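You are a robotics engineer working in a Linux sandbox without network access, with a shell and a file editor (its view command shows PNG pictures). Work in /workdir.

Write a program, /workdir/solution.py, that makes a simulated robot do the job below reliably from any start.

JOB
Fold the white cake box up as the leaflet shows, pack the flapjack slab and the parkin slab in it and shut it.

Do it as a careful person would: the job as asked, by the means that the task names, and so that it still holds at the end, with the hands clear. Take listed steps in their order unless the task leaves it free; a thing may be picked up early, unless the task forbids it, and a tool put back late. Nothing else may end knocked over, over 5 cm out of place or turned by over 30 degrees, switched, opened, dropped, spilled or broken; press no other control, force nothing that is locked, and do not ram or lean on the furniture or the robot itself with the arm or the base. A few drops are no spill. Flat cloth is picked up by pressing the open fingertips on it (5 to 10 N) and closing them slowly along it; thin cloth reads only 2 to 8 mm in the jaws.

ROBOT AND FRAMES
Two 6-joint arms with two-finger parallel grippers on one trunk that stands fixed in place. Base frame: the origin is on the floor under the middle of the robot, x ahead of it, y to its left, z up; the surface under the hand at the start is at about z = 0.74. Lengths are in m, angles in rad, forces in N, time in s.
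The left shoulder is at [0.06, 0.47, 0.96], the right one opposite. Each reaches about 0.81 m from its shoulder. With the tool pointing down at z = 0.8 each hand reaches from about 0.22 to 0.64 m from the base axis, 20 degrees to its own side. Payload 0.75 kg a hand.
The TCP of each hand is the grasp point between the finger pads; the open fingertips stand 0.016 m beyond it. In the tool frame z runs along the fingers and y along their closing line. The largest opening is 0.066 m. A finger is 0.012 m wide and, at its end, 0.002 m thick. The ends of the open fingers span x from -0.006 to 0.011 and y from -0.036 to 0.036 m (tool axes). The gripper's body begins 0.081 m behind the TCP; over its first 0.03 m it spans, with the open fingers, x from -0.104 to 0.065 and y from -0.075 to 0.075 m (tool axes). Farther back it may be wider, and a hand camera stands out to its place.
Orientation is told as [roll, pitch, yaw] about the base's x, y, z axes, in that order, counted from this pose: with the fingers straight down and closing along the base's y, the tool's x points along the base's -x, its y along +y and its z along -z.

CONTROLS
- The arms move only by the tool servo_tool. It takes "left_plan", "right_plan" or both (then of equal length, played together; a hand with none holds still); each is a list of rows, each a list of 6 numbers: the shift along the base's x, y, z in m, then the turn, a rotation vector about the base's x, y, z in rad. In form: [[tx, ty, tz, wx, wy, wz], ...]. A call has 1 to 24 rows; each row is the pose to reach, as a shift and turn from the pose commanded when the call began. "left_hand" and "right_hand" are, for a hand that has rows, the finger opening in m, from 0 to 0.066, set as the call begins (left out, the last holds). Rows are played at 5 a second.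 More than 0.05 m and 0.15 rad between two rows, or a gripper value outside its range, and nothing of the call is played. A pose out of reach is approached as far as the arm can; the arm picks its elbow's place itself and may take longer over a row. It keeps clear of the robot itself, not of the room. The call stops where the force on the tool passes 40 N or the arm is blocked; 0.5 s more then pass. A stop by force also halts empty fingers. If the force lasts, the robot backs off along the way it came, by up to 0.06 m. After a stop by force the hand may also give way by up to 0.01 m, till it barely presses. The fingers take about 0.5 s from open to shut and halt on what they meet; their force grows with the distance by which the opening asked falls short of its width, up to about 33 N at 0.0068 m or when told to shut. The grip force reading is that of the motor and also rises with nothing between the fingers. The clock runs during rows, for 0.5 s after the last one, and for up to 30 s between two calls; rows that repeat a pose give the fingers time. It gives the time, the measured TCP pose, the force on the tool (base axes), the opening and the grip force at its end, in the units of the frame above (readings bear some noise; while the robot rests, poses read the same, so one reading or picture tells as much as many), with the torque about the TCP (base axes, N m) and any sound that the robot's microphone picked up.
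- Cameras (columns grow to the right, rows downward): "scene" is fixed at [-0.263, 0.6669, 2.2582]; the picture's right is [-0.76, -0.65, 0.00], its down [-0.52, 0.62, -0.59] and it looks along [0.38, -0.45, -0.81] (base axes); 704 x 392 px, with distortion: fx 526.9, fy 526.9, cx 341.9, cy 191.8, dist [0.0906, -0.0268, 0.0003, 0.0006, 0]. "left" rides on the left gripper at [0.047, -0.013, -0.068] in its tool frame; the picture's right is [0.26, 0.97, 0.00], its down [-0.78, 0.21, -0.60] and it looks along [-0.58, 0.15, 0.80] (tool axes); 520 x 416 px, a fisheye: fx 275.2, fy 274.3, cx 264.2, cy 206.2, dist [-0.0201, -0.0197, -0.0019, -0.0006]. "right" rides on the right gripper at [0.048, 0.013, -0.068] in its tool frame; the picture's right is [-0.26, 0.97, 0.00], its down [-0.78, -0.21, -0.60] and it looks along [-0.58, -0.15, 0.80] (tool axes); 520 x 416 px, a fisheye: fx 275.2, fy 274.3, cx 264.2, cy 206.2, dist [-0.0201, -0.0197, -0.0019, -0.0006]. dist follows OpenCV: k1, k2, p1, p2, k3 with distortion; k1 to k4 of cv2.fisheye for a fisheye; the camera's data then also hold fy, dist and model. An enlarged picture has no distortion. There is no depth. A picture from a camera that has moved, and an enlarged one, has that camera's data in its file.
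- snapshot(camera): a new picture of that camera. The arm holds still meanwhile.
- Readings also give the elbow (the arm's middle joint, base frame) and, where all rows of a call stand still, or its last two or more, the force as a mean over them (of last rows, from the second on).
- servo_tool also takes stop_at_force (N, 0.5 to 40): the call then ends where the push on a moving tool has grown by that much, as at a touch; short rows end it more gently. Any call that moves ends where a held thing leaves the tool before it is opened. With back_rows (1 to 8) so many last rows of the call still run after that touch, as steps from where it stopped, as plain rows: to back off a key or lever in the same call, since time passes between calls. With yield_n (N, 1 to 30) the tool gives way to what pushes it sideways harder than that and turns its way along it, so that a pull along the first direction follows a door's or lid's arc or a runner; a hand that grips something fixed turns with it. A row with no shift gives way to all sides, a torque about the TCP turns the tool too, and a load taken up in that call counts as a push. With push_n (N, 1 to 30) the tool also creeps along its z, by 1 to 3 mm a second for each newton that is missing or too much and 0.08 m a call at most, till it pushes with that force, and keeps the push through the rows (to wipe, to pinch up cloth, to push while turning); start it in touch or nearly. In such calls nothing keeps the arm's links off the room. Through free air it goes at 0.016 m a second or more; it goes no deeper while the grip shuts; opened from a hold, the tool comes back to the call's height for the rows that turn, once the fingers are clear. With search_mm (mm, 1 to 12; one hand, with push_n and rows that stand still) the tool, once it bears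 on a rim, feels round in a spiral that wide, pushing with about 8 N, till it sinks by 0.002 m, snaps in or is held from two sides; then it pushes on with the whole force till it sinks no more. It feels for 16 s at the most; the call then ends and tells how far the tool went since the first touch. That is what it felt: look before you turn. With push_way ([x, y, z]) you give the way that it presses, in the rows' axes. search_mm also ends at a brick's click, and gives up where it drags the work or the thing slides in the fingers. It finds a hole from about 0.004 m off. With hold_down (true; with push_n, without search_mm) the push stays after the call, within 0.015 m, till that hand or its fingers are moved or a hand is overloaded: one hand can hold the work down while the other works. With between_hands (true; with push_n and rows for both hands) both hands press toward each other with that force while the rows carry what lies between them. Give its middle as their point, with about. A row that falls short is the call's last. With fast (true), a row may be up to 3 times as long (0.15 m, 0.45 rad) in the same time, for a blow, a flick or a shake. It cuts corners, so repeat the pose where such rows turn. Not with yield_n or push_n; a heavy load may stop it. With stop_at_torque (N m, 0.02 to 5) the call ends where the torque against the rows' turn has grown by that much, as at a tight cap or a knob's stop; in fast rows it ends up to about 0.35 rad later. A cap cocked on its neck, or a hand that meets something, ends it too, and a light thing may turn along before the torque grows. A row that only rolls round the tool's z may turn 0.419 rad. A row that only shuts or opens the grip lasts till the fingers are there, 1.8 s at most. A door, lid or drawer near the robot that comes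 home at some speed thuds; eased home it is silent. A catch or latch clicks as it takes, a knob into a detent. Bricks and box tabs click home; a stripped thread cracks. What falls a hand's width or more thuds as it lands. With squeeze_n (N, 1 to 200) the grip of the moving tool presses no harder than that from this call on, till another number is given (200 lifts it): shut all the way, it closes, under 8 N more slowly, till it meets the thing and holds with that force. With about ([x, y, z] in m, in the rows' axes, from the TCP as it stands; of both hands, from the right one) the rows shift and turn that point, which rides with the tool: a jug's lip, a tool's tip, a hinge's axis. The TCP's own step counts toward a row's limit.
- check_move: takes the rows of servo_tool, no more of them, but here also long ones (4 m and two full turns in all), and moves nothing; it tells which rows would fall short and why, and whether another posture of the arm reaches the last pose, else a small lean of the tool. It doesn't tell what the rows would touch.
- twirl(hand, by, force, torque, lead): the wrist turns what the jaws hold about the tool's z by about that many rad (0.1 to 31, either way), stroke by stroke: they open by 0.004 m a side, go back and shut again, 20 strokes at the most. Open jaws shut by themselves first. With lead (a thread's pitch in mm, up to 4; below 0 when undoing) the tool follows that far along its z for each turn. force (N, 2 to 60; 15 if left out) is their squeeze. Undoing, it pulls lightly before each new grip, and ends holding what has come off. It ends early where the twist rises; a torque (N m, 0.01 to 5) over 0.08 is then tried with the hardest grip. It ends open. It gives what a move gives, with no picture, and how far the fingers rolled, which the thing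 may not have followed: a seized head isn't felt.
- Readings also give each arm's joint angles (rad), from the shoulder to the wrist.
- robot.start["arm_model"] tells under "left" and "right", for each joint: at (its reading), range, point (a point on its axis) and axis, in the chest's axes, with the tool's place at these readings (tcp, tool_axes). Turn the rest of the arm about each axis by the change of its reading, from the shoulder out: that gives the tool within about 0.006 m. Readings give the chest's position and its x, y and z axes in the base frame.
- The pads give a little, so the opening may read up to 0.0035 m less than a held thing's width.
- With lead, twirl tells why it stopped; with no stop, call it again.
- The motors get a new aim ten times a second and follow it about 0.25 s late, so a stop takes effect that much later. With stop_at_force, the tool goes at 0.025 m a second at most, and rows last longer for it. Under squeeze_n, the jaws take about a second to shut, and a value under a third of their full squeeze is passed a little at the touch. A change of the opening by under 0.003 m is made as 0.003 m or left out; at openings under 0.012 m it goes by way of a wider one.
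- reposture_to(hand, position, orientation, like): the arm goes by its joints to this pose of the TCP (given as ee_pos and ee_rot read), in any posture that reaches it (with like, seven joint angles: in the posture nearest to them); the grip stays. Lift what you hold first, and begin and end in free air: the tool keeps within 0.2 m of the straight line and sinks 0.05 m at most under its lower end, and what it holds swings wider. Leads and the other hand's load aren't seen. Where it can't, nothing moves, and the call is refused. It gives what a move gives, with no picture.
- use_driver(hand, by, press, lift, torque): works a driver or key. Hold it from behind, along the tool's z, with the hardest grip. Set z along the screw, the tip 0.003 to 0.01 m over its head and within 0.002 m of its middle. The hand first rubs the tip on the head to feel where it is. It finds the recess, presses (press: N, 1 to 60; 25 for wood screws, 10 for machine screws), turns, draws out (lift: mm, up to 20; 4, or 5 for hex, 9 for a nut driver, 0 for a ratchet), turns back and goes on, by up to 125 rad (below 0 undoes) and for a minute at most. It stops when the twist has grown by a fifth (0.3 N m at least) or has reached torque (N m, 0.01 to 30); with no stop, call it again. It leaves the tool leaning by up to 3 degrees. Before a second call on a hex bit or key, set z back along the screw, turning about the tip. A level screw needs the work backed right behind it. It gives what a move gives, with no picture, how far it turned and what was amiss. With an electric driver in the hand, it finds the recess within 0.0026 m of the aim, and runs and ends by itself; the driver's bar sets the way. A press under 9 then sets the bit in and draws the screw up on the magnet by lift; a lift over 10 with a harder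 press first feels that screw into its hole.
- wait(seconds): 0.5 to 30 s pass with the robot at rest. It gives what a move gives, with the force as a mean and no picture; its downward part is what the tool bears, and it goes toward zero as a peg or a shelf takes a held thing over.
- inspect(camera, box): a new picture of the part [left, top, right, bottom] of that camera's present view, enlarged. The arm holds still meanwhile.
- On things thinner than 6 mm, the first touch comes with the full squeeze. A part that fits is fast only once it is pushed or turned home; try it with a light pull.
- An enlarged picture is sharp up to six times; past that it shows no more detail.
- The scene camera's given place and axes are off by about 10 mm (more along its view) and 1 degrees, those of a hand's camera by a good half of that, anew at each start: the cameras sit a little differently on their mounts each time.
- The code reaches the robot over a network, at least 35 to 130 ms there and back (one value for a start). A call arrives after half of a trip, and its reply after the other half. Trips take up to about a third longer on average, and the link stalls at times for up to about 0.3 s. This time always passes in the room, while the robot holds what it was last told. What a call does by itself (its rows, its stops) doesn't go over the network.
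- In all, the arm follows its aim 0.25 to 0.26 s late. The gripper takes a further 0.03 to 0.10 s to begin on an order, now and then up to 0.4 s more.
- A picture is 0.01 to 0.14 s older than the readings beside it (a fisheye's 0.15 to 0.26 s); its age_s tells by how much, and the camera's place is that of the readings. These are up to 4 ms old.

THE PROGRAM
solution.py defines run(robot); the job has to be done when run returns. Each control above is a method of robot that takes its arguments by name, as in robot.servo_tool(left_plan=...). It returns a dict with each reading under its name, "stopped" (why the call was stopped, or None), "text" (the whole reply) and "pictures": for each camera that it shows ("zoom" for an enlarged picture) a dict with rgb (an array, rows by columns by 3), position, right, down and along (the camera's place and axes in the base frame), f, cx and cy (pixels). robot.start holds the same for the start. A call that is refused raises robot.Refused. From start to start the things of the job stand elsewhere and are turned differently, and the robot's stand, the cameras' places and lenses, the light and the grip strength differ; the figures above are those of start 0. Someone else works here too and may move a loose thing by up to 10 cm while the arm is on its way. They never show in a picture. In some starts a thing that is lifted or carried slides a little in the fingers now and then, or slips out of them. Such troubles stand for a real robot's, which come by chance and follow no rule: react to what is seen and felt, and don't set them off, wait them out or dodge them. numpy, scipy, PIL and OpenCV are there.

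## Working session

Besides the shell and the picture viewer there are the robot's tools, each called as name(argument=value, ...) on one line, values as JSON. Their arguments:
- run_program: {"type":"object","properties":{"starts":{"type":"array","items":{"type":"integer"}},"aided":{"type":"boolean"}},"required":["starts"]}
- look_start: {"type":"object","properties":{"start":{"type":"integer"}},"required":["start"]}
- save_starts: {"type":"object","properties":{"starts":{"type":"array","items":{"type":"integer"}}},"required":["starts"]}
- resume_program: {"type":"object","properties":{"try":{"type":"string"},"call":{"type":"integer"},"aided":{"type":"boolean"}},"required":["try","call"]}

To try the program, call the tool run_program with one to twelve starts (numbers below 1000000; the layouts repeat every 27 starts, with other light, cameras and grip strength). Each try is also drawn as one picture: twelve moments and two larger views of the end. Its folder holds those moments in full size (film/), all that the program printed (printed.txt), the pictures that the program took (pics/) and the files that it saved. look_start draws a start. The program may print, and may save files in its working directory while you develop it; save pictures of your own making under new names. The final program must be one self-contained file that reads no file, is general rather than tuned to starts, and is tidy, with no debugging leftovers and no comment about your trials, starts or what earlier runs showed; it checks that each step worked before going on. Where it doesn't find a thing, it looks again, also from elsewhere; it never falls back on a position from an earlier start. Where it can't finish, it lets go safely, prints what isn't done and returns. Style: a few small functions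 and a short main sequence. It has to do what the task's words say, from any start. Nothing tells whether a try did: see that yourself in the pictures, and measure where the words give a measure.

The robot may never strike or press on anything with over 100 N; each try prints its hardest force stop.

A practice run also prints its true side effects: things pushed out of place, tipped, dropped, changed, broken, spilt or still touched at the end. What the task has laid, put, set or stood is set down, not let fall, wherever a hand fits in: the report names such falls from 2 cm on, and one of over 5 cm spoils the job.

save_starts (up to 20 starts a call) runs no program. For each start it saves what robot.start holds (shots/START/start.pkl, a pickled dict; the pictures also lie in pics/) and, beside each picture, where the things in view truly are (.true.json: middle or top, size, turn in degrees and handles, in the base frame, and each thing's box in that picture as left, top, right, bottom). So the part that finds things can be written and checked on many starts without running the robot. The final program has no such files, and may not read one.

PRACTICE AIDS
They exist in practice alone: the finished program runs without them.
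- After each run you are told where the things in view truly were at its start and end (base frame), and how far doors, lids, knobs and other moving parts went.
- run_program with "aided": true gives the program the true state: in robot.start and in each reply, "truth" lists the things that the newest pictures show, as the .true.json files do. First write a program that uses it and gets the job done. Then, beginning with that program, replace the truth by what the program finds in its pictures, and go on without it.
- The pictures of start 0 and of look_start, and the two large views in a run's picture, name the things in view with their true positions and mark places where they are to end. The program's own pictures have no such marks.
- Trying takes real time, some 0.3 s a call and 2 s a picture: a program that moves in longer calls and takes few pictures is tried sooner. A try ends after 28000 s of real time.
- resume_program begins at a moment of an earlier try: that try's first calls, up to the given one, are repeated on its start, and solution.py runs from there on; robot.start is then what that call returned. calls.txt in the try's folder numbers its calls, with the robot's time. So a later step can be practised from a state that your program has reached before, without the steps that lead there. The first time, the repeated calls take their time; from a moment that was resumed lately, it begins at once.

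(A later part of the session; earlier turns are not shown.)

```bash
cd /workdir/f; cat a_core.py b_box.py
```

```text
import cv2
import numpy as np
from scipy.ndimage import map_coordinates
from scipy.optimize import least_squares
from scipy.spatial.transform import Rotation

# Lengths are in mm throughout; they become metres only where the robot is called.
TABLE = 740.0
HANDS = ("left", "right")


class Failed(Exception):
    """A step could not be done."""


# ---------------------------------------------------------------- geometry

def vec(*a):
    return np.array(a, float)


def unit(v):
    return v / np.maximum(np.linalg.norm(v, axis=-1, keepdims=True), 1e-9)


def turn(w):
    """Rotation matrix of a rotation vector."""
    return cv2.Rodrigues(np.asarray(w, float))[0]


def turn_of(R):
    return Rotation.from_matrix(R).as_rotvec()


def rx(a):
    return turn((a, 0, 0))


def ry(a):
    return turn((0, a, 0))


def rz(a):
    return turn((0, 0, a))


def pose(R=np.eye(3), p=(0, 0, 0)):
    T = np.eye(4)
    T[:3, :3], T[:3, 3] = R, p
    return T


def nudge(x):
    """Small pose from a shift and a rotation vector."""
    return pose(turn(x[3:6]), x[:3])


def inv(T):
    return pose(T[:3, :3].T, -T[:3, :3].T @ T[:3, 3])


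def put(T, points):
    return np.asarray(points, float) @ T[:3, :3].T + T[:3, 3]


def blend(A, B, t):
    w = turn_of(B[:3, :3] @ A[:3, :3].T)
    return pose(turn(w * t) @ A[:3, :3], A[:3, 3] + (B[:3, 3] - A[:3, 3]) * t)


def gap(A, B):
    """Distance and angle between two poses."""
    return np.linalg.norm(A[:3, 3] - B[:3, 3]), np.linalg.norm(turn_of(A[:3, :3] @ B[:3, :3].T))


def on_table(x, y, yaw):
    """The pose of a spot: x, y and a turn in degrees."""
    return pose(rz(np.radians(yaw)), (x, y, TABLE))


def spot_of(T):
    return vec(T[0, 3], T[1, 3], np.degrees(np.arctan2(T[1, 0], T[0, 0])))


# ---------------------------------------------------------------- the arms

SIGN = {"left": -1, "right": 1}
SHOULDER = {"left": vec(60, 470, 960), "right": vec(60, -470, 960)}
UPPER_ARM, FOREARM, HAND = vec(59.55, 0, 300), 300.0, 199.7
JOINT_RANGE = np.array([[-3.05, 3.05], [-1.81, 1.22], [0.3, 3.1], [-3.05, 3.05], [-1.83, 2.19], [-3.05, 3.05]])
FLANGE = np.array([[0, 0, 1.0], [0, 1, 0], [-1, 0, 0]])
DOWN = np.diag([-1.0, 1, -1])
MIRROR = np.diag([1.0, -1, 1, 1])
FRICTION = vec(0.003, 0.001, 0.001, 0.0025, 0.002, 0.004)  # how far an unloaded joint trails its aim, rad
LOAD_FRICTION = vec(0, 0.0014, 0.0019, 0, 0, 0)  # how much further for each N m that it bears
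LOAD_SAG = vec(0, 0.0026, 0.0027, 0, 0, 0)  # how far it sags for each N m
STIFFNESS = vec(160, 265, 280, 40, 85, 20) * 1000  # N mm per rad
MOUNT = {"left": pose(turn((-0.5436, -0.4185, 1.264)), (47.5, -12.6, -67.6)),
         "right": pose(turn((-0.4483, -0.5823, 1.759)), (47.6, 12.7, -68.6))}
OPEN = 66.0
FREE = (0, 0, 0)
REST = vec(0.9, 0.5, 1.2, 0, 0.6, 0)
TIP = vec(3.4, 0, 15)  # middle of the ends of the shut fingers, in the tool frame


def other(hand):
    return HANDS[hand == HANDS[0]]


def forward(hand, q):
    s = SIGN[hand]
    upper = rz(s * q[0]) @ ry(q[1])
    fore = upper @ ry(q[2] - np.pi / 2)
    R = fore @ rx(s * q[3]) @ ry(q[4]) @ rx(s * q[5])
    return pose(R @ FLANGE, SHOULDER[hand] + upper @ UPPER_ARM + FOREARM * fore[:, 0] + HAND * R[:, 0])


def inverse(hand, T, near=None):
    """Joint angles for a tool pose, with the wrist posture nearest to near; None if it is too far away."""
    s, length = SIGN[hand], np.linalg.norm(UPPER_ARM)
    w = T[:3, 3] - HAND * T[:3, 2] - SHOULDER[hand]
    heading, r, d = np.arctan2(w[1], w[0]), np.hypot(w[0], w[1]), np.linalg.norm(w)
    c = (length ** 2 + d * d - FOREARM ** 2) / (2 * length * d)
    if c >= 1:
        return None
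    rise = np.arctan2(w[2], r) + np.arccos(c)
    shoulder = np.arctan2(UPPER_ARM[2], UPPER_ARM[0]) - rise
    pitch = -np.arctan2(w[2] - length * np.sin(rise), r - length * np.cos(rise))
    M = (rz(heading) @ ry(pitch)).T @ T[:3, :3] @ FLANGE.T
    q = vec(s * heading, shoulder, pitch - shoulder + np.pi / 2, s * np.arctan2(M[1, 0], -M[2, 0]),
            np.arccos(np.clip(M[0, 0], -1, 1)), s * np.arctan2(M[0, 1], M[0, 2]))
    if near is None:
        return q
    return min([near + wrapped(o - near) for o in (q, flipped(q))], key=lambda o: np.abs(o - near).sum())


def wrapped(a):
    return (a + np.pi) % (2 * np.pi) - np.pi


def flipped(q):
    """The wrist's other posture for the same tool pose."""
    return wrapped(q * (1, 1, 1, 1, -1, 1) + (0, 0, 0, np.pi, 0, np.pi))


def weight_load(q):
    """Moments of the arm's own weight about its joints, N m."""
    pitch = q[1] + q[2] - np.pi / 2
    hand = np.cos(pitch) * np.cos(q[4]) - np.sin(pitch) * np.sin(q[4]) * np.cos(q[3])
    elbow = 3.7 * np.cos(pitch) + 0.62 * hand
    return vec(0, elbow + 0.0212 * (ry(q[1]) @ UPPER_ARM)[0], elbow, 0, 0, 0)


def joint_room(q):
    return -1 if q is None else min((q - JOINT_RANGE[:, 0]).min(), (JOINT_RANGE[:, 1] - q).min())


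def lean(heading, tilt, roll=0):
    """Tool axes: fingers tilted from straight down toward a heading, then rolled (degrees)."""
    return rz(np.radians(heading)) @ ry(-np.radians(tilt)) @ DOWN @ rz(np.radians(roll))


def spin(T, point, axis, degrees):
    """The pose T turned about an axis through point."""
    return pose(p=point) @ pose(turn(unit(vec(*axis)) * np.radians(degrees))) @ pose(p=-vec(*point)) @ T


def raised(T, height):
    return pose(p=(0, 0, height)) @ T


def backed(T, distance):
    """The tool pose drawn back along its fingers."""
    return T @ pose(p=(0, 0, -distance))


def tool_at(point, R, part=TIP):
    """Tool pose that has the given part of the tool at point."""
    return pose(R, np.asarray(point, float) - R @ part)


class Arm:
    """One arm: its calibration, its last command and the state of its joints' friction."""

    def __init__(self, name, reading):
        self.name = self.hand = name  # what the robot calls it, and the side on which the program takes it to be
        self.mirror = np.eye(4)  # takes the program's world to the robot's
        self.error = np.zeros(12)  # shift and turn of the shoulder, then the joints' offsets
        self.mount, self.white, self.clear = MOUNT[name], None, None  # its camera's place, white and unhidden pixels
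        self.read(reading)
        self.restart()

    def read(self, reading):
        R = Rotation.from_euler("xyz", reading[self.name + "_ee_rot"]).as_matrix() @ DOWN
        joints = np.delete(reading[self.name + "_joint angles"], 2)
        q = inverse(self.name, pose(R, np.array(reading[self.name + "_ee_pos"]) * 1000), joints)
        self.q = joints if q is None else q
        self.force = put(self.mirror, reading[self.name + "_ft_force"])
        self.opening = reading[self.name + "_opening"] * 1000

    def reflect(self):
        self.hand, self.mirror, self.mount = other(self.hand), MIRROR, MIRROR @ self.mount
        self.error = self.error * (1, -1, 1, -1, 1, -1, 1, 1, 1, 1, 1, 1)

    def restart(self):
        self.command, self.aim = forward(self.name, self.q), self.q
        self.slack, self.sag, self.push = np.zeros(6), np.zeros(6), np.zeros(3)

    def footing(self, error):
        S = pose(p=SHOULDER[self.hand])
        return S @ nudge(error[:6]) @ inv(S)

    def tool(self, q=None, error=None):
        """True tool pose at these joint readings."""
        error = self.error if error is None else error
        return self.footing(error) @ forward(self.hand, (self.q if q is None else q) + error[6:])

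    def joints(self, T, near=None):
        """Joint readings at which the tool is truly at T."""
        q = inverse(self.hand, inv(self.footing(self.error)) @ T, None if near is None else near + self.error[6:])
        return None if q is None else q - self.error[6:]

    def lag(self, part=TIP):
        """How far a part of the tool is from where it should be."""
        return put(self.tool(), part) - put(self.tool(self.aim), part)

    def reachable(self, T, near):
        q = self.joints(T, near)
        if joint_room(q) < 0:
            raise Failed(f"the {self.name} arm cannot reach its work")
        return q

    def row(self, state, origin):
        """The servo row for a state (joint angles, push), leading the joints by their friction."""
        q, self.push = state[:6], state[6:]
        self.slack = np.clip(self.slack + (q - self.aim) / 0.002, -1, 1)
        return self.rest_row(q, origin)

    def rest_row(self, q, origin):
        self.aim = q
        load = weight_load(q)
        lead = (FRICTION + LOAD_FRICTION * np.abs(load)) * self.slack - LOAD_SAG * load - self.sag
        self.command = forward(self.name, q + lead + self.strain(q))
        return [*((self.command[:3, 3] - origin[:3, 3]) / 1000), *turn_of(self.command[:3, :3] @ origin[:3, :3].T)]

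    def strain(self, q):
        """How far the joints must be led for the fingertips to press with the force self.push."""
        if not self.push.any():
            return 0
        tip = put(forward(self.hand, q), TIP)
        return vec(*[(put(forward(self.hand, q + d), TIP) - tip) @ self.push for d in np.eye(6) * 1e-4]) * 1e4 / STIFFNESS

    def learn_sag(self):
        """In free air: take what the joints fell short by as their sag."""
        self.sag = self.sag + self.q - self.aim
        self.aim = self.q


class Rig:
    """The robot, moved in true (calibrated) poses."""

    def __init__(self, robot):
        self.robot = robot
        self.arms = {h: Arm(h, robot.start) for h in HANDS}
        self.heard, self.doubted = "", np.zeros(3)

    def reflect(self):
        """From now on, see and move everything in a mirror that swaps left and right."""
        for arm in self.arms.values():
            arm.reflect()
        self.arms = {arm.hand: arm for arm in self.arms.values()}

    def call(self, control, **arguments):
        reply = getattr(self.robot, control)(**arguments)
        if "left_ee_pos" in reply:
            for arm in self.arms.values():
                arm.read(reply)
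            self.heard += reply["text"]
        return reply

    def play(self, tracks, grips=None, rest=False, **options):
        """Run joint tracks (hand: list of joint angles) together; rest takes the lead off at the end."""
        steps = list(range(min(map(len, tracks.values())))) + [None] * rest
        for first in range(0, len(steps), 24):
            arguments = dict(options)
            for hand, track in tracks.items():
                arm, rows = self.arms[hand], []
                origin = arm.command
                for k in steps[first:first + 24]:
                    if k is None:
                        arm.slack = np.zeros(6)
                        rows.append(arm.rest_row(arm.aim, origin))
                    else:
                        rows.append(arm.row(track[k], origin))
                arguments[arm.name + "_plan"] = rows
                if grips and hand in grips:
                    arguments[arm.name + "_hand"] = grips[hand] / 1000
            reply = self.call("servo_tool", **arguments)
            if reply["stopped"] or "out of reach" in reply["text"]:
                for hand in tracks:
                    self.arms[hand].restart()
                raise Failed(reply["stopped"] or "a pose is out of reach")

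    def move_both(self, paths, step=6.0, grips=None, hold=0, **options):
        """The hands' fingertips go straight from stop to stop, in step; a stop is a pose or (pose, push)."""
        P = pose(p=TIP)
        tracks = {hand: [np.r_[self.arms[hand].aim, self.arms[hand].push]] for hand in paths}
        for stops in zip(*paths.values()):
            legs, count = [], 1
            for (hand, track), stop in zip(tracks.items(), stops):
                arm, force = self.arms[hand], track[-1][6:]
                T, push = stop if isinstance(stop, tuple) else (stop, force)
                A, B, change = arm.tool(track[-1][:6]) @ P, T @ P, vec(*push) - force
                distance, angle = gap(A, B)
                count = max(count, int(np.ceil(max(distance / step, angle / min(0.1, step / 60), np.linalg.norm(change) / 7))))
                legs.append((arm, track, A, B, force, change))
            for arm, track, A, B, force, change in legs:
                for t in (np.arange(count) + 1) / count:
                    track.append(np.r_[arm.reachable(blend(A, B, t) @ inv(P), track[-1][:6]), force + change * t])
        self.play({hand: track[1:] + track[-1:] * hold for hand, track in tracks.items()}, grips, **options)

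    def move(self, hand, *stops, grip=None, **options):
        self.move_both({hand: stops}, grips=None if grip is None else {hand: grip}, **options)

    def swing(self, hand, q, grip=None):
        """Go through free air, straight in the joints' angles."""
        arm = self.arms[hand]
        path = [arm.tool(arm.aim + (q - arm.aim) * t) for t in np.linspace(0, 1, 13)]
        need = max(max(d / 33, a / 0.11) for d, a in map(gap, path, path[1:]))
        count = int(np.ceil(max(12 * need, np.abs(q - arm.aim).max() / 0.2, 1)))
        track = [np.r_[arm.aim + (q - arm.aim) * min((k + 1) / count, 1), FREE] for k in range(count + 2)]
        self.play({hand: track}, None if grip is None else {hand: grip}, rest=True)

    def posture(self, hand, q):
        """Go through free air to these joint angles, in whichever posture the wrist is now."""
        arm = self.arms[hand]
        for detour in (None, 0, 1, -1):
            try:
                if detour is not None:
                    self.rejoint(hand, (arm.q + q) / 2 + vec(0.1 * detour, -0.12, 0, 0, 0, 0))
                return self.rejoint(hand, q)
            except self.robot.Refused:
                continue
        raise Failed(f"the {arm.name} arm finds no way to its work")

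    def rejoint(self, hand, q):
        arm = self.arms[hand]
        goal = forward(arm.name, q - LOAD_SAG * weight_load(q))
        self.call("reposture_to", hand=arm.name, position=list(goal[:3, 3] / 1000), like=list(np.insert(q, 2, 0)),
                  orientation=list(Rotation.from_matrix(goal[:3, :3] @ DOWN).as_euler("xyz")))
        arm.restart()
        arm.command, arm.aim = goal, q

    def settle(self, hand, T, within=1.0):
        """In free air: correct until the fingertips are at their goal."""
        arm = self.arms[hand]
        for _ in range(4):
            off = np.linalg.norm(put(arm.tool(), TIP) - put(T, TIP))
            if np.linalg.norm(arm.force) > 13:
                raise Failed(f"the {arm.name} hand has met something on its way")
            arm.learn_sag()
            if off < within:
                return
            self.move(hand, T, step=10, hold=2, rest=True)

    def reach(self, hand, *poses, step=25.0, grip=None, within=1.2):
        """Go through free air and end exactly at the last pose."""
        self.move(hand, *[(T, FREE) for T in poses], step=step, grip=grip, hold=2, rest=True)
        self.settle(hand, poses[-1], within)

    def picture(self, hand):
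        arm = self.arms[hand]
        return View(arm, self.call("snapshot", camera=arm.name)["pictures"][arm.name])


# ---------------------------------------------------------------- the box

CARD = 3.0
# Panels of the blank: parent, the way outward from the crease, the crease's place along that way, outline.
# The blank's x runs toward its far side and its y toward the lid; the near panels mirror the far ones.
# The crease between the base and the back wall lies on the table, and those two panels' angles count from it.
PANELS = {
    "base": (None, (0, -1), -76.5, [(81.5, -76.5), (81.5, 76.5)]),
    "far side": ("base", (1, 0), 81.5, [(81.5, -73.3), (130, -73.3), (130, 73.3), (81.5, 73.3)]),
    "far front ear": ("far side", (0, -1), 73.3, [(84.7, -73.3), (84.7, -131.7), (118, -131.7), (128, -111.5), (128, -73.3)]),
    "far back ear": ("far side", (0, 1), 73.3, [(128, 73.3), (128, 108), (118, 127.3), (85, 127.3), (85, 73.3)]),
    "front wall": ("base", (0, -1), 76.5, [(83.3, -124.6), (83.3, -82), (82, -76.5)]),
    "wall top": ("front wall", (0, -1), 124.6, [(79, -131.3), (79, -124.6)]),
    "inner wall": ("wall top", (0, -1), 131.3, [(28.5, -176), (30.5, -179), (60.5, -179), (62.5, -176), (75.5, -176), (79, -131.3)]),
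    "back wall": (None, (0, 1), 76.5, [(82, 76.5), (82, 124.7)]),
    "lid": ("back wall", (0, 1), 124.7, [(78.3, 124.7), (78.3, 130), (77, 130), (77, 259.7), (78.3, 259.7), (78.3, 267.8)]),
    "far wing": ("lid", (1, 0), 77, [(77, 130), (85.5, 131.3), (93.5, 136.5), (101.5, 145.5), (109.7, 158), (117.7, 173.7), (117.7, 244.5), (77, 260)]),
    "flap": ("lid", (0, 1), 267.8, [(72, 267.8), (61, 306.6)]),
}
for name, (parent, way, place, outline) in list(PANELS.items()):
    mirrored = np.array(outline)[::-1] * (-1, 1)
    if "far" in name:
        PANELS[name] = (parent, way, place, np.array(outline))
        PANELS[name.replace("far", "near")] = (parent.replace("far", "near"), (-way[0], way[1]), place, mirrored)
    else:
        PANELS[name] = (parent, way, place, np.r_[outline, mirrored])


class Box:
    """Where the blank lies on the table and how far each crease is folded (degrees)."""

    def __init__(self, spot, angles=None):
        self.spot, self.angles = vec(*spot), angles or dict.fromkeys(PANELS, 0.0)
        self.pose = on_table(*self.spot)

    def at(self, *spot):
        return Box(spot, self.angles)

    def folded(self, angles):
        return Box(self.spot, {**self.angles, **angles})

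    def place(self, name):
        """Takes a panel's points from the flat blank to where they are now."""
        if name is None:
            return self.pose
        parent, (x, y), place, _ = PANELS[name]
        return self.place(parent) @ spin(np.eye(4), (x * place, y * place, CARD / 2), (y, -x, 0), self.angles[name])
```

```bash
cd /workdir/f; cat c_see.py
```

```text
# ---------------------------------------------------------------- pictures

def table_grid(x, y, cell, height=0.0):
    """Points on or over the table between the limits x and y; rows run along y."""
    return np.stack(np.broadcast_arrays(*np.meshgrid(np.arange(*x, cell), np.arange(*y, cell)), TABLE + height), -1)


def sample(image, pixels, order=1):
    """An image's values at these pixels; zero outside it."""
    if image.ndim == 3:
        return np.stack([sample(image[..., k], pixels) for k in range(3)], -1)
    return map_coordinates(image, [pixels[..., 1], pixels[..., 0]], order=order)


def ramp(value, low, high):
    return np.clip((value - low) / (high - low), 0, 1)


class View:
    """A picture of a hand's fisheye camera, its colours balanced on the white card."""

    def __init__(self, arm, data):
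        given = pose(np.array([data["right"], data["down"], data["along"]]).T, np.array(data["position"]) * 1000)
        self.arm, self.q = arm, inverse(arm.name, given @ inv(MOUNT[arm.name]), arm.q)
        self.focal, self.centre, self.dist = vec(data["f"], data["fy"]), vec(data["cx"], data["cy"]), data["dist"]
        self.rgb = cv2.GaussianBlur(np.asarray(data["rgb"], np.float32), (0, 0), 0.7)
        if arm.white is None:
            seen = sample(self.rgb, self.project(table_grid((200, 560), (-350, 350), 5))).reshape(-1, 3)
            white = np.median(seen[seen[:, 2] >= np.percentile(seen[:, 2], 88)], 0)
            arm.white = np.float32(white / white.max())
            arm.clear = np.ones(self.rgb.shape[:2], np.float32)
        self.rgb /= arm.white
        tint = np.log((self.rgb[..., 2] + 2) / (self.rgb[..., 0] + 2))
        card = ramp(tint, -0.2, -0.12) * ramp(self.rgb[..., 2], 60, 110)
        self.kind = card - ramp(tint, -0.22, -0.32) * ramp(self.rgb[..., 0], 40, 70)

    def camera(self, error=None):
        return self.arm.tool(self.q, error) @ self.arm.mount

    def cardness(self):
        """For each pixel: 1 for card, -1 for wood, 0 for what is too dark to tell or hidden by the fingers."""
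        return self.kind * self.arm.clear

    def project(self, points, camera=None):
        Q = put(inv(self.camera() if camera is None else camera), points)
        r = np.hypot(Q[..., 0], Q[..., 1])
        a = np.minimum(np.arctan2(r, Q[..., 2]), 1.35)
        bent = a * np.polyval([*self.dist[::-1], 1], a * a)
        return Q[..., :2] * (bent / np.maximum(r, 1e-9))[..., None] * self.focal + self.centre

    def across(self, points, tangents, camera):
        """Pixels of points on edges, and the edges' normals in the picture."""
        u = self.project(points, camera)
        t = unit(self.project(points + tangents, camera) - u)
        return u, np.c_[-t[:, 1], t[:, 0]]


FINGER_EDGES = np.array([[18.27, 22.32, -33.87], [8.33, 1.77, 14.8], [8.33, 0, 14.8], [-1.53, -0.07, 14.8], [-24.26, 6.09, -49.71]])
MOUNT_SPREAD = vec(6, 6, 6, 0.007, 0.007, 0.007)


def find_mount(arm, views):
    """Find the hand camera's true place on the gripper from the outline of the open fingers."""
    points, tangents = [], []
    for s in (-1, 1):
        V = (FINGER_EDGES + (0, arm.opening / 2, 0)) * (1, s, 1)
        for a, ts in ((0, np.linspace(0.1, 0.95, 14)), (2, np.linspace(0.25, 0.75, 4)), (3, np.linspace(0.05, 0.85, 16))):
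            points += [V[a] + (V[a + 1] - V[a]) * t for t in ts]
            tangents += [unit(V[a + 1] - V[a]) * s] * len(ts)
    brightest, x = np.max([v.rgb.max(2) for v in views], 0), np.zeros(6)

    def camera(x):
        return pose(turn(x[3:]) @ MOUNT[arm.name][:3, :3], MOUNT[arm.name][:3, 3] + x[:3])

    def miss(x):
        return ((views[0].project(points, camera(x)) - found) * n).sum(1)[good]

    for span in (40, 30, 16, 8, 4, 3):
        u, n = views[0].across(np.array(points), np.array(tangents), camera(x))
        offsets = np.arange(-span - 1, span + 1.1, 0.5)
        light = sample(brightest, u[:, None] + offsets[:, None] * n[:, None])
        score = (light[:, 4:] - light[:, :-4]) * (light[:, :-4] < 0.7 * light[:, 4:]) * (np.minimum.accumulate(light, 1)[:, :-4] < 135)
        weight = score ** 2 * (np.abs(np.arange(score.shape[1]) - score.argmax(1)[:, None]) < 4)
        found, good = u + (weight @ offsets[2:-2] / (weight.sum(1) + 1e-9))[:, None] * n, score.max(1) > 20
        x = least_squares(lambda x: np.r_[miss(x), x / MOUNT_SPREAD * span / 8], x, x_scale=MOUNT_SPREAD, loss="cauchy",
                          f_scale=span / 5, max_nfev=12).x
    arm.mount = camera(x)
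    arm.clear = cv2.erode(np.float32(brightest > 125), np.ones((5, 5)))
    return np.sum(np.abs(miss(x)) < 0.7) / len(points)


# ---------------------------------------------------------------- finding the box

def along_outline(outline, spacing, inset):
    """Points along an anticlockwise outline, with their outward normals."""
    rows = []
    for a, b in zip(outline, np.roll(outline, -1, 0)):
        length = np.linalg.norm(b - a)
        for t in np.arange(inset, length - inset + 1e-6, spacing):
            rows.append([*(a + (b - a) * t / length), 0, (b[1] - a[1]) / length, (a[0] - b[0]) / length, 0])
    return np.array(rows).reshape(-1, 6)


FACES = {name: along_outline(panel[3], 10, 0)[:, :3] for name, panel in PANELS.items()}
RIMS = [along_outline(panel[3], 4, 3) for panel in PANELS.values()]
RIM, RIM_PANEL = np.concatenate(RIMS), np.concatenate([np.full(len(rim), k) for k, rim in enumerate(RIMS)])
CELL = 5
GROUND = table_grid((50, 750), (-600, 600), CELL)


def shadow(box, shape, project):
    """Which pixels the card covers under a projection."""
    mask = np.zeros(shape[:2], np.uint8)
    for name, outline in FACES.items():
        for face in project(put(box.place(name), [outline, outline + (0, 0, CARD)])):
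            cv2.fillPoly(mask, [np.int32(face * 8)], 1, shift=3)
    return mask


def search(box, views, turns, reach, play=0):
    """Shift and turn the box to where it best covers the card in the views, each of which may be off by play."""
    def onto_ground(points):
        drop = (eye[2] - TABLE) / np.maximum(eye[2] - points[..., 2:], 30)
        return ((eye + (points - eye) * drop) - GROUND[0, 0])[..., :2] / CELL

    maps = [(view.camera()[:3, 3], sample(view.cardness(), view.project(GROUND))) for view in views]
    cells, results = reach // CELL, []
    for angle in turns:
        trial, total = box.at(*(box.spot + (0, 0, angle))), 0
        for eye, cardness in maps:
            mask = shadow(trial, GROUND.shape, onto_ground)
            pattern = 1.5 * np.float32(mask) - 0.5 * cv2.dilate(mask, np.ones((9, 9)))
            score = cv2.matchTemplate(np.float32(np.pad(cardness, cells)), np.float32(pattern), cv2.TM_CCORR)
            total = total + cv2.dilate(score, np.ones((2 * play // CELL + 1,) * 2))
        total = cv2.GaussianBlur(total, (0, 0), play / CELL + 0.3)
        row, column = np.unravel_index(total.argmax(), total.shape)
        results.append((total.max(), trial.spot + ((column - cells) * CELL, (row - cells) * CELL, 0)))
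    return box.at(*max(results, key=lambda r: r[0])[1])


def places(box):
    return np.array([box.place(name) for name in PANELS])


def carry(frames, points):
    """Each point by its own frame."""
    return np.einsum("nij,nj->ni", frames[:, :3, :3], points) + frames[:, :3, 3]


def silhouette(view, box, camera):
    """The rim points that should stand against the table: index, flat point, pixel and outward normal."""
    frames = places(box)
    eye = np.array([put(inv(T), camera[:3, 3]) for T in frames])[RIM_PANEL]
    points = RIM[:, :3].copy()
    points[:, 2] = CARD * ((eye[:, 2] > CARD / 2) != (((eye - points) * RIM[:, 3:]).sum(1) > 0))
    frames = frames[RIM_PANEL]
    here = carry(frames, points)
    u, n = view.across(here, carry(frames, points + np.cross((0, 0, 1), RIM[:, 3:])) - here, camera)
    n *= np.sign(((view.project(carry(frames, points + RIM[:, 3:]), camera) - u) * n).sum(1))[:, None]
    free = 1 - shadow(box, np.multiply(view.rgb.shape, 3), lambda p: view.project(p, camera) * 3)
    beyond = u[:, None] + vec(0.7, 2, 4, 6)[:, None] * n[:, None]
    keep = (sample(free, beyond * 3, 0) * sample(view.arm.clear, beyond, 0)).all(1) & (unit(put(inv(camera), here))[:, 2] > 0.45)
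    return np.flatnonzero(keep), points[keep], u[keep], n[keep]


def card_edges(view, u, n, span):
    """Along each normal: offsets, and how much the picture there looks like a step from card to wood."""
    offsets = np.arange(-span - 2.5, span + 2.6, 0.5)
    pixels = u[:, None] + offsets[:, None] * n[:, None]
    blue, cardness = sample(view.rgb[..., 2], pixels), sample(view.cardness(), pixels)
    step = np.maximum(blue[:, 4:-6] - blue[:, 6:-4], 0) / (blue[:, :-10] + 1)
    return offsets[5:-5], (step * (cardness[:, :-10] > 0.1) * (cardness[:, 10:] < -0.1) / 0.15) ** 2


def align(model, views, spread, blurs):
    """Fit model(x) -> (box, camera poses) to the card's edges in the views; spread is how far x may be from zero.
    Gives x, and for each view the share of the box's outline that was found."""
    x = np.zeros(len(spread))
    for blur in blurs:
        box, cameras = model(x)
        trials = [(places(b), c) for b, c in (model(x + d) for d in np.diag(spread * 0.01))]
        slopes, edges = [], []
        for k, view in enumerate(views):
            index, points, u, n = silhouette(view, box, cameras[k])
            slopes.append(np.array([((view.project(carry(f[RIM_PANEL[index]], points), c[k]) - u) * n).sum(1) for f, c in trials]).T * 100)
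            offsets, likely = card_edges(view, u, n, np.ceil(3 * blur + 1))
            edges.append(likely / np.maximum(likely.sum(1, keepdims=True), 2))
        J, likely, change = np.concatenate(slopes), np.concatenate(edges), np.zeros(len(x))
        for _ in range(6):
            chance = likely * np.exp(-0.5 * ((offsets - (J @ change)[:, None]) / blur) ** 2)
            total = chance.sum(1)
            weight, target = total / (total + 0.05), chance @ offsets / (total + 1e-9)
            trust = J.T * weight / (1.5 * blur) ** 2
            change = np.linalg.solve(trust @ J + np.eye(len(x)), trust @ target - x / spread)
        x = x + change * spread
    return x, [part.sum() / (len(part) + 10) for part in np.split(weight > 0.5, np.cumsum([len(e) for e in edges])[:-1])]


ARM_SPREAD = np.r_[8, 8, 4, np.radians([0.7, 0.7, 0.7, 1, 1, 1, 3, 3, 1.5])]


def calibrate(arms, views, box):
    """Fit both arms' errors and the flat blank's place to the views together."""
    def model(x):
        return box.at(*(box.spot + x[:3])), [view.camera(x[3:].reshape(2, -1)[arms.index(view.arm)]) for view in views]

    x, found = align(model, views, np.r_[40, 40, 8, ARM_SPREAD, ARM_SPREAD], (24, 18, 13, 9, 6, 4, 2.5, 1.5, 1, 1))
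    return model(x)[0], x[3:].reshape(2, -1), found


def cover(box, views):
    """By how many pixels the box covers more card than wood."""
    return sum((shadow(box, view.rgb.shape, lambda p: view.project(p, camera)) * view.cardness()).sum()
               for view in views for camera in [view.camera()])


def refine(box, views, panels=()):
    """The box put right by the views, above all in these panels' angles, and how much of its outline they show."""
    def model(x):
        angles = {name: box.angles[name] + d for name, d in zip(spread, x[3:])}
        return box.at(*(box.spot + x[:3])).folded(angles), [view.camera() for view in views]

    spread = {name: 3 for name in ("base", "back wall", "far side", "near side") if box.angles[name] > 15}
    spread.update({name: 4 for name in PANELS if PANELS[name][0] in spread and "ear" in name and box.angles[name] < 50})
    spread.update(dict.fromkeys(panels, 6))
    x, found = align(model, views, np.r_[8, 8, 3, list(spread.values())], (4, 2.5, 1.5, 1, 1))
    return model(x)[0], np.mean(found)


def track(box, views, panels):
    """Like refine, for a box that may be far from where it was and panels that may be at any angle."""
    expected = box.angles
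    for turns, reach in ((range(-48, 49, 4), 200), (range(-6, 7, 2), 40), (range(-2, 3, 2), 15)):
        box = search(box, views, turns, reach)
        for name in panels:
            trials = [box.folded({name: a}) for a in np.arange(0, 105, 4.0)]
            box = max(trials, key=lambda b: cover(b, views) - abs(b.angles[name] - expected[name]))
    return refine(box, views, panels)


# ---------------------------------------------------------------- finding the slabs

SLAB = vec(110, 50, 20)
BANDS = {"parkin slab": ((1, -2, 1), 0.35, 0.6), "flapjack slab": ((-1, 1, 0), 0.0, 0.15)}  # a mix of log R, G, B and its limits


def find_slab(view, name, x, y, cell):
    """The best match for a slab's band and label between the limits x and y: its score and its spot."""
    grid = table_grid(x, y, cell, SLAB[2] + 1)
    shades = np.log(sample(view.rgb, view.project(grid)) + 4)
    mix, low, high = BANDS[name]
    band = np.float32(ramp(shades @ mix, low, high) * (shades.max(2) > np.log(40)))
    label = np.float32(ramp(shades[..., 2] - shades[..., 0], -0.3, -0.15) * ramp(shades[..., 2], np.log(80), np.log(120)))
    around, results = table_grid((-44, 44 + cell), (-44, 44 + cell), cell), []
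    for yaw in np.arange(0, 180, 2.0):
        u, v, _ = np.moveaxis(np.abs(around @ rz(np.radians(yaw))), 2, 0)
        inside = ramp(u, 24.5, 22.5) * ramp(v, 26, 24)
        parts = [inside * ramp(v, 9.5, 11.5), inside * ramp(v, 11.5, 9.5), ramp(u, 22.5, 24.5) * (u < 34) * (v < 25)]
        stripes, middle, ends = (np.float32(part / part.sum()) for part in parts)
        score = np.sqrt(np.maximum(cv2.filter2D(band, -1, stripes - ends - middle / 2), 0) * (cv2.filter2D(label, -1, middle - ends) + 0.2).clip(0))
        row, column = np.unravel_index(score.argmax(), score.shape)
        results.append((score.max(), vec(*grid[row, column, :2], yaw)))
    return max(results, key=lambda r: r[0])
```

```bash
cd /workdir/f; cat d_moves.py
```

```text
# ---------------------------------------------------------------- moves of a hand

FRONT, BACK = "right", "left"  # the hands at the box's front wall and at its lid
SHUT, HARD = 0.0, 200
TRIES, ATTEMPTS = 3, 4


def down(force):
    return vec(0, 0, -force)


def outpost(hand, x, y, z, heading, tilt, roll):
    """A tool pose given for the left hand, or its mirror image for the right one."""
    s = SIGN[hand]
    return pose(lean(s * heading, tilt, s * roll), (x, -s * y, z))


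def touching(point, R):
    """Tool pose with the lowest corner of the shut fingertips at point."""
    return tool_at(point, R, min((vec(x, y, 15) for x in (-1.5, 8.3) for y in (-1.8, 1.8)), key=lambda corner: R[2] @ corner))


def wrist_for(arm, poses):
    """Joint angles at the first pose, in the wrist's posture that keeps clear of the joints' ends along all of them."""
    def room(q):
        least = min(joint_room(q), 0.3)
        for A, B in zip(poses, poses[1:]):
            for t in (0.25, 0.5, 0.75, 1):
                q = arm.joints(blend(A, B, t), q)
                least = min(least, joint_room(q))
        return least

    q = arm.joints(poses[0])
    if q is None or max(room(q), room(flipped(q))) < 0:
        raise Failed(f"the {arm.name} arm cannot reach its work")
    return max(q, flipped(q), key=room)


def aloft(arm, q):
    """The joint angles q with the arm raised at the shoulder till the hand is above everything on the table."""
    raise_by = np.clip((1000 - arm.tool(q)[2, 3]) / 450, 0, 0.5)
    return q - (0, raise_by, 0, 0, 0, 0)


PARK = (340, 340, 1040, 90, 30, 0)


def park(rig, hand):
    """Stand a free hand, open, at its own end of the table, its camera toward the work."""
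    arm = rig.arms[hand]
    q = arm.reachable(outpost(hand, *PARK), REST)
    if np.abs(arm.aim - q).max() > 0.01:
        rig.swing(hand, aloft(arm, arm.aim), OPEN)
        rig.posture(hand, q)


def hover(rig, hand, poses, grip=None):
    """Bring a free hand down from on high to the first of these poses."""
    arm = rig.arms[hand]
    q = wrist_for(arm, poses)
    rig.posture(hand, aloft(arm, q))
    rig.swing(hand, q, grip)


def confirm(rig, hand, box):
    """Check that the box is still where it was seen; a place that was doubted and then seen again is trusted."""
    seen, found = refine(box, [rig.picture(hand)])
    if (found < 0.35 or np.abs(seen.spot - box.spot).max() > 25) and np.abs(box.spot - rig.doubted).max() > 5:
        rig.doubted = box.spot
        raise Failed("the box has been moved")


def glance(rig, hand, box):
    """The box that the other hand holds, put right by a picture from this parked one."""
    seen, found = refine(box, [rig.picture(hand)])
    if found < 0.35:
        raise Failed("the box has slipped from the fingers")
    return seen


def come(rig, hand, path, opening, back=35, up=90, watch=None, within=1.2):
    """Bring a free hand to the start of a path: to above it, then down, then along its fingers.
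    On the way it checks that the box watch has not been moved."""
    poses = [stop[0] if isinstance(stop, tuple) else stop for stop in path]
    behind = backed(poses[0], back)
    hover(rig, hand, [raised(behind, up), behind] + poses, OPEN if watch else opening)
    if watch:
        confirm(rig, hand, watch)
    rig.reach(hand, behind, step=18, grip=opening, within=3 if back else within)
    if back:
        rig.reach(hand, poses[0], step=8, within=within)


def shut(rig, hand, squeeze=HARD):
    """Close the fingers where the hand stands; gives the opening that is left."""
    arm = rig.arms[hand]
    rig.move(hand, arm.tool(arm.aim), grip=SHUT, hold=4, squeeze_n=squeeze)
    return arm.opening


def pinch(rig, hand, squeeze=HARD):
    if not 0.7 < shut(rig, hand, squeeze) < 22:
        raise Failed("the fingers have missed the wall of the box")


def leave(rig, hand, opening, back, up):
    """Stop pushing, set the fingers and draw the hand back along them, then up."""
    arm = rig.arms[hand]
    T = arm.tool(arm.aim)
    rig.move(hand, (T, FREE), grip=opening, hold=3)
    rig.move(hand, backed(T, back), raised(backed(T, back), up), step=15, squeeze_n=HARD)


def let_go(rig):
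    """Get both hands clear of whatever they were doing."""
    for hand in (BACK, FRONT):
        arm = rig.arms[hand]
        arm.aim = arm.q
        if arm.tool()[2, 3] < 980:
            try:
                leave(rig, hand, min(arm.opening + 12, OPEN), 40, 0)
            except Failed:
                arm.aim = arm.q
        park(rig, hand)


def press(rig, hand, box, x, y, R, force):
    """Hold the flat card down with the shut fingertips; gives the hand's pose."""
    T = box.pose @ touching((x, y, CARD), R)
    come(rig, hand, [raised(T, 8)], SHUT, back=0, up=70, watch=box, within=3)
    rig.move(hand, T, (T, down(force)), step=4)
    return T


# ---------------------------------------------------------------- looking

LOOKS = [PARK, (365, 70, 910, 58, 15, 0), (415, 70, 890, 90, 15, -60), (365, 45, 860, 20, 20, -100), (390, 95, 860, 100, 25, 70),
         (375, 95, 850, 90, 40, 180), (345, 50, 860, 20, 20, 55), (390, 110, 900, -90, 12, 180)]
ELSEWHERE = [(340, 140, 1040, 70, 10, 0), (300, 250, 1040, 30, 10, 0)]


def tour(rig, hand, stations):
    """Pictures from these stations, beginning and ending parked."""
    arm, views = rig.arms[hand], []
    for station in stations:
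        rig.swing(hand, arm.reachable(outpost(hand, *station), arm.aim), OPEN)
        arm.learn_sag()
        views.append(rig.picture(hand))
    rig.swing(hand, arm.reachable(outpost(hand, *PARK), arm.aim))
    return views


def survey(rig):
    """Find the flat blank, calibrate the cameras and arms on it, and have its lid to the left."""
    arms = list(rig.arms.values())
    for _ in range(TRIES):
        for hand in HANDS:
            park(rig, hand)
        views = {hand: tour(rig, hand, LOOKS) for hand in HANDS}
        mounted = min(find_mount(rig.arms[hand], views[hand]) for hand in HANDS)
        views = views["left"] + views["right"]
        box, errors, found = calibrate(arms, views, search(Box((380, 0, 0)), views, range(-90, 270, 10), 250, play=25))
        if mounted > 0.6 and np.mean(found) > 0.65 and sorted(found)[1] > 0.4:
            for arm, error in zip(arms, errors):
                arm.error = error
            x, y, yaw = box.spot
            if yaw > 90:
                rig.reflect()
            return Box((x, -y, 180 - yaw)) if yaw > 90 else box
    raise Failed("the flat box cannot be made out")


def look(rig, guesses, panels=()):
    """Park the hands and find the box and the angles of these panels, starting from each guess, the likeliest first."""
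    for hand in HANDS:
        park(rig, hand)
    views = [rig.picture(hand) for hand in HANDS]
    for _ in range(2):
        results = [track(guess, views, panels) for guess in guesses]
        box, found = results[np.argmax([cover(box, views) - 80 * k for k, (box, _) in enumerate(results)])]
        if found > 0.45:
            return box
        views = tour(rig, "left", ELSEWHERE) + tour(rig, "right", ELSEWHERE)
    raise Failed("the box cannot be made out")
```

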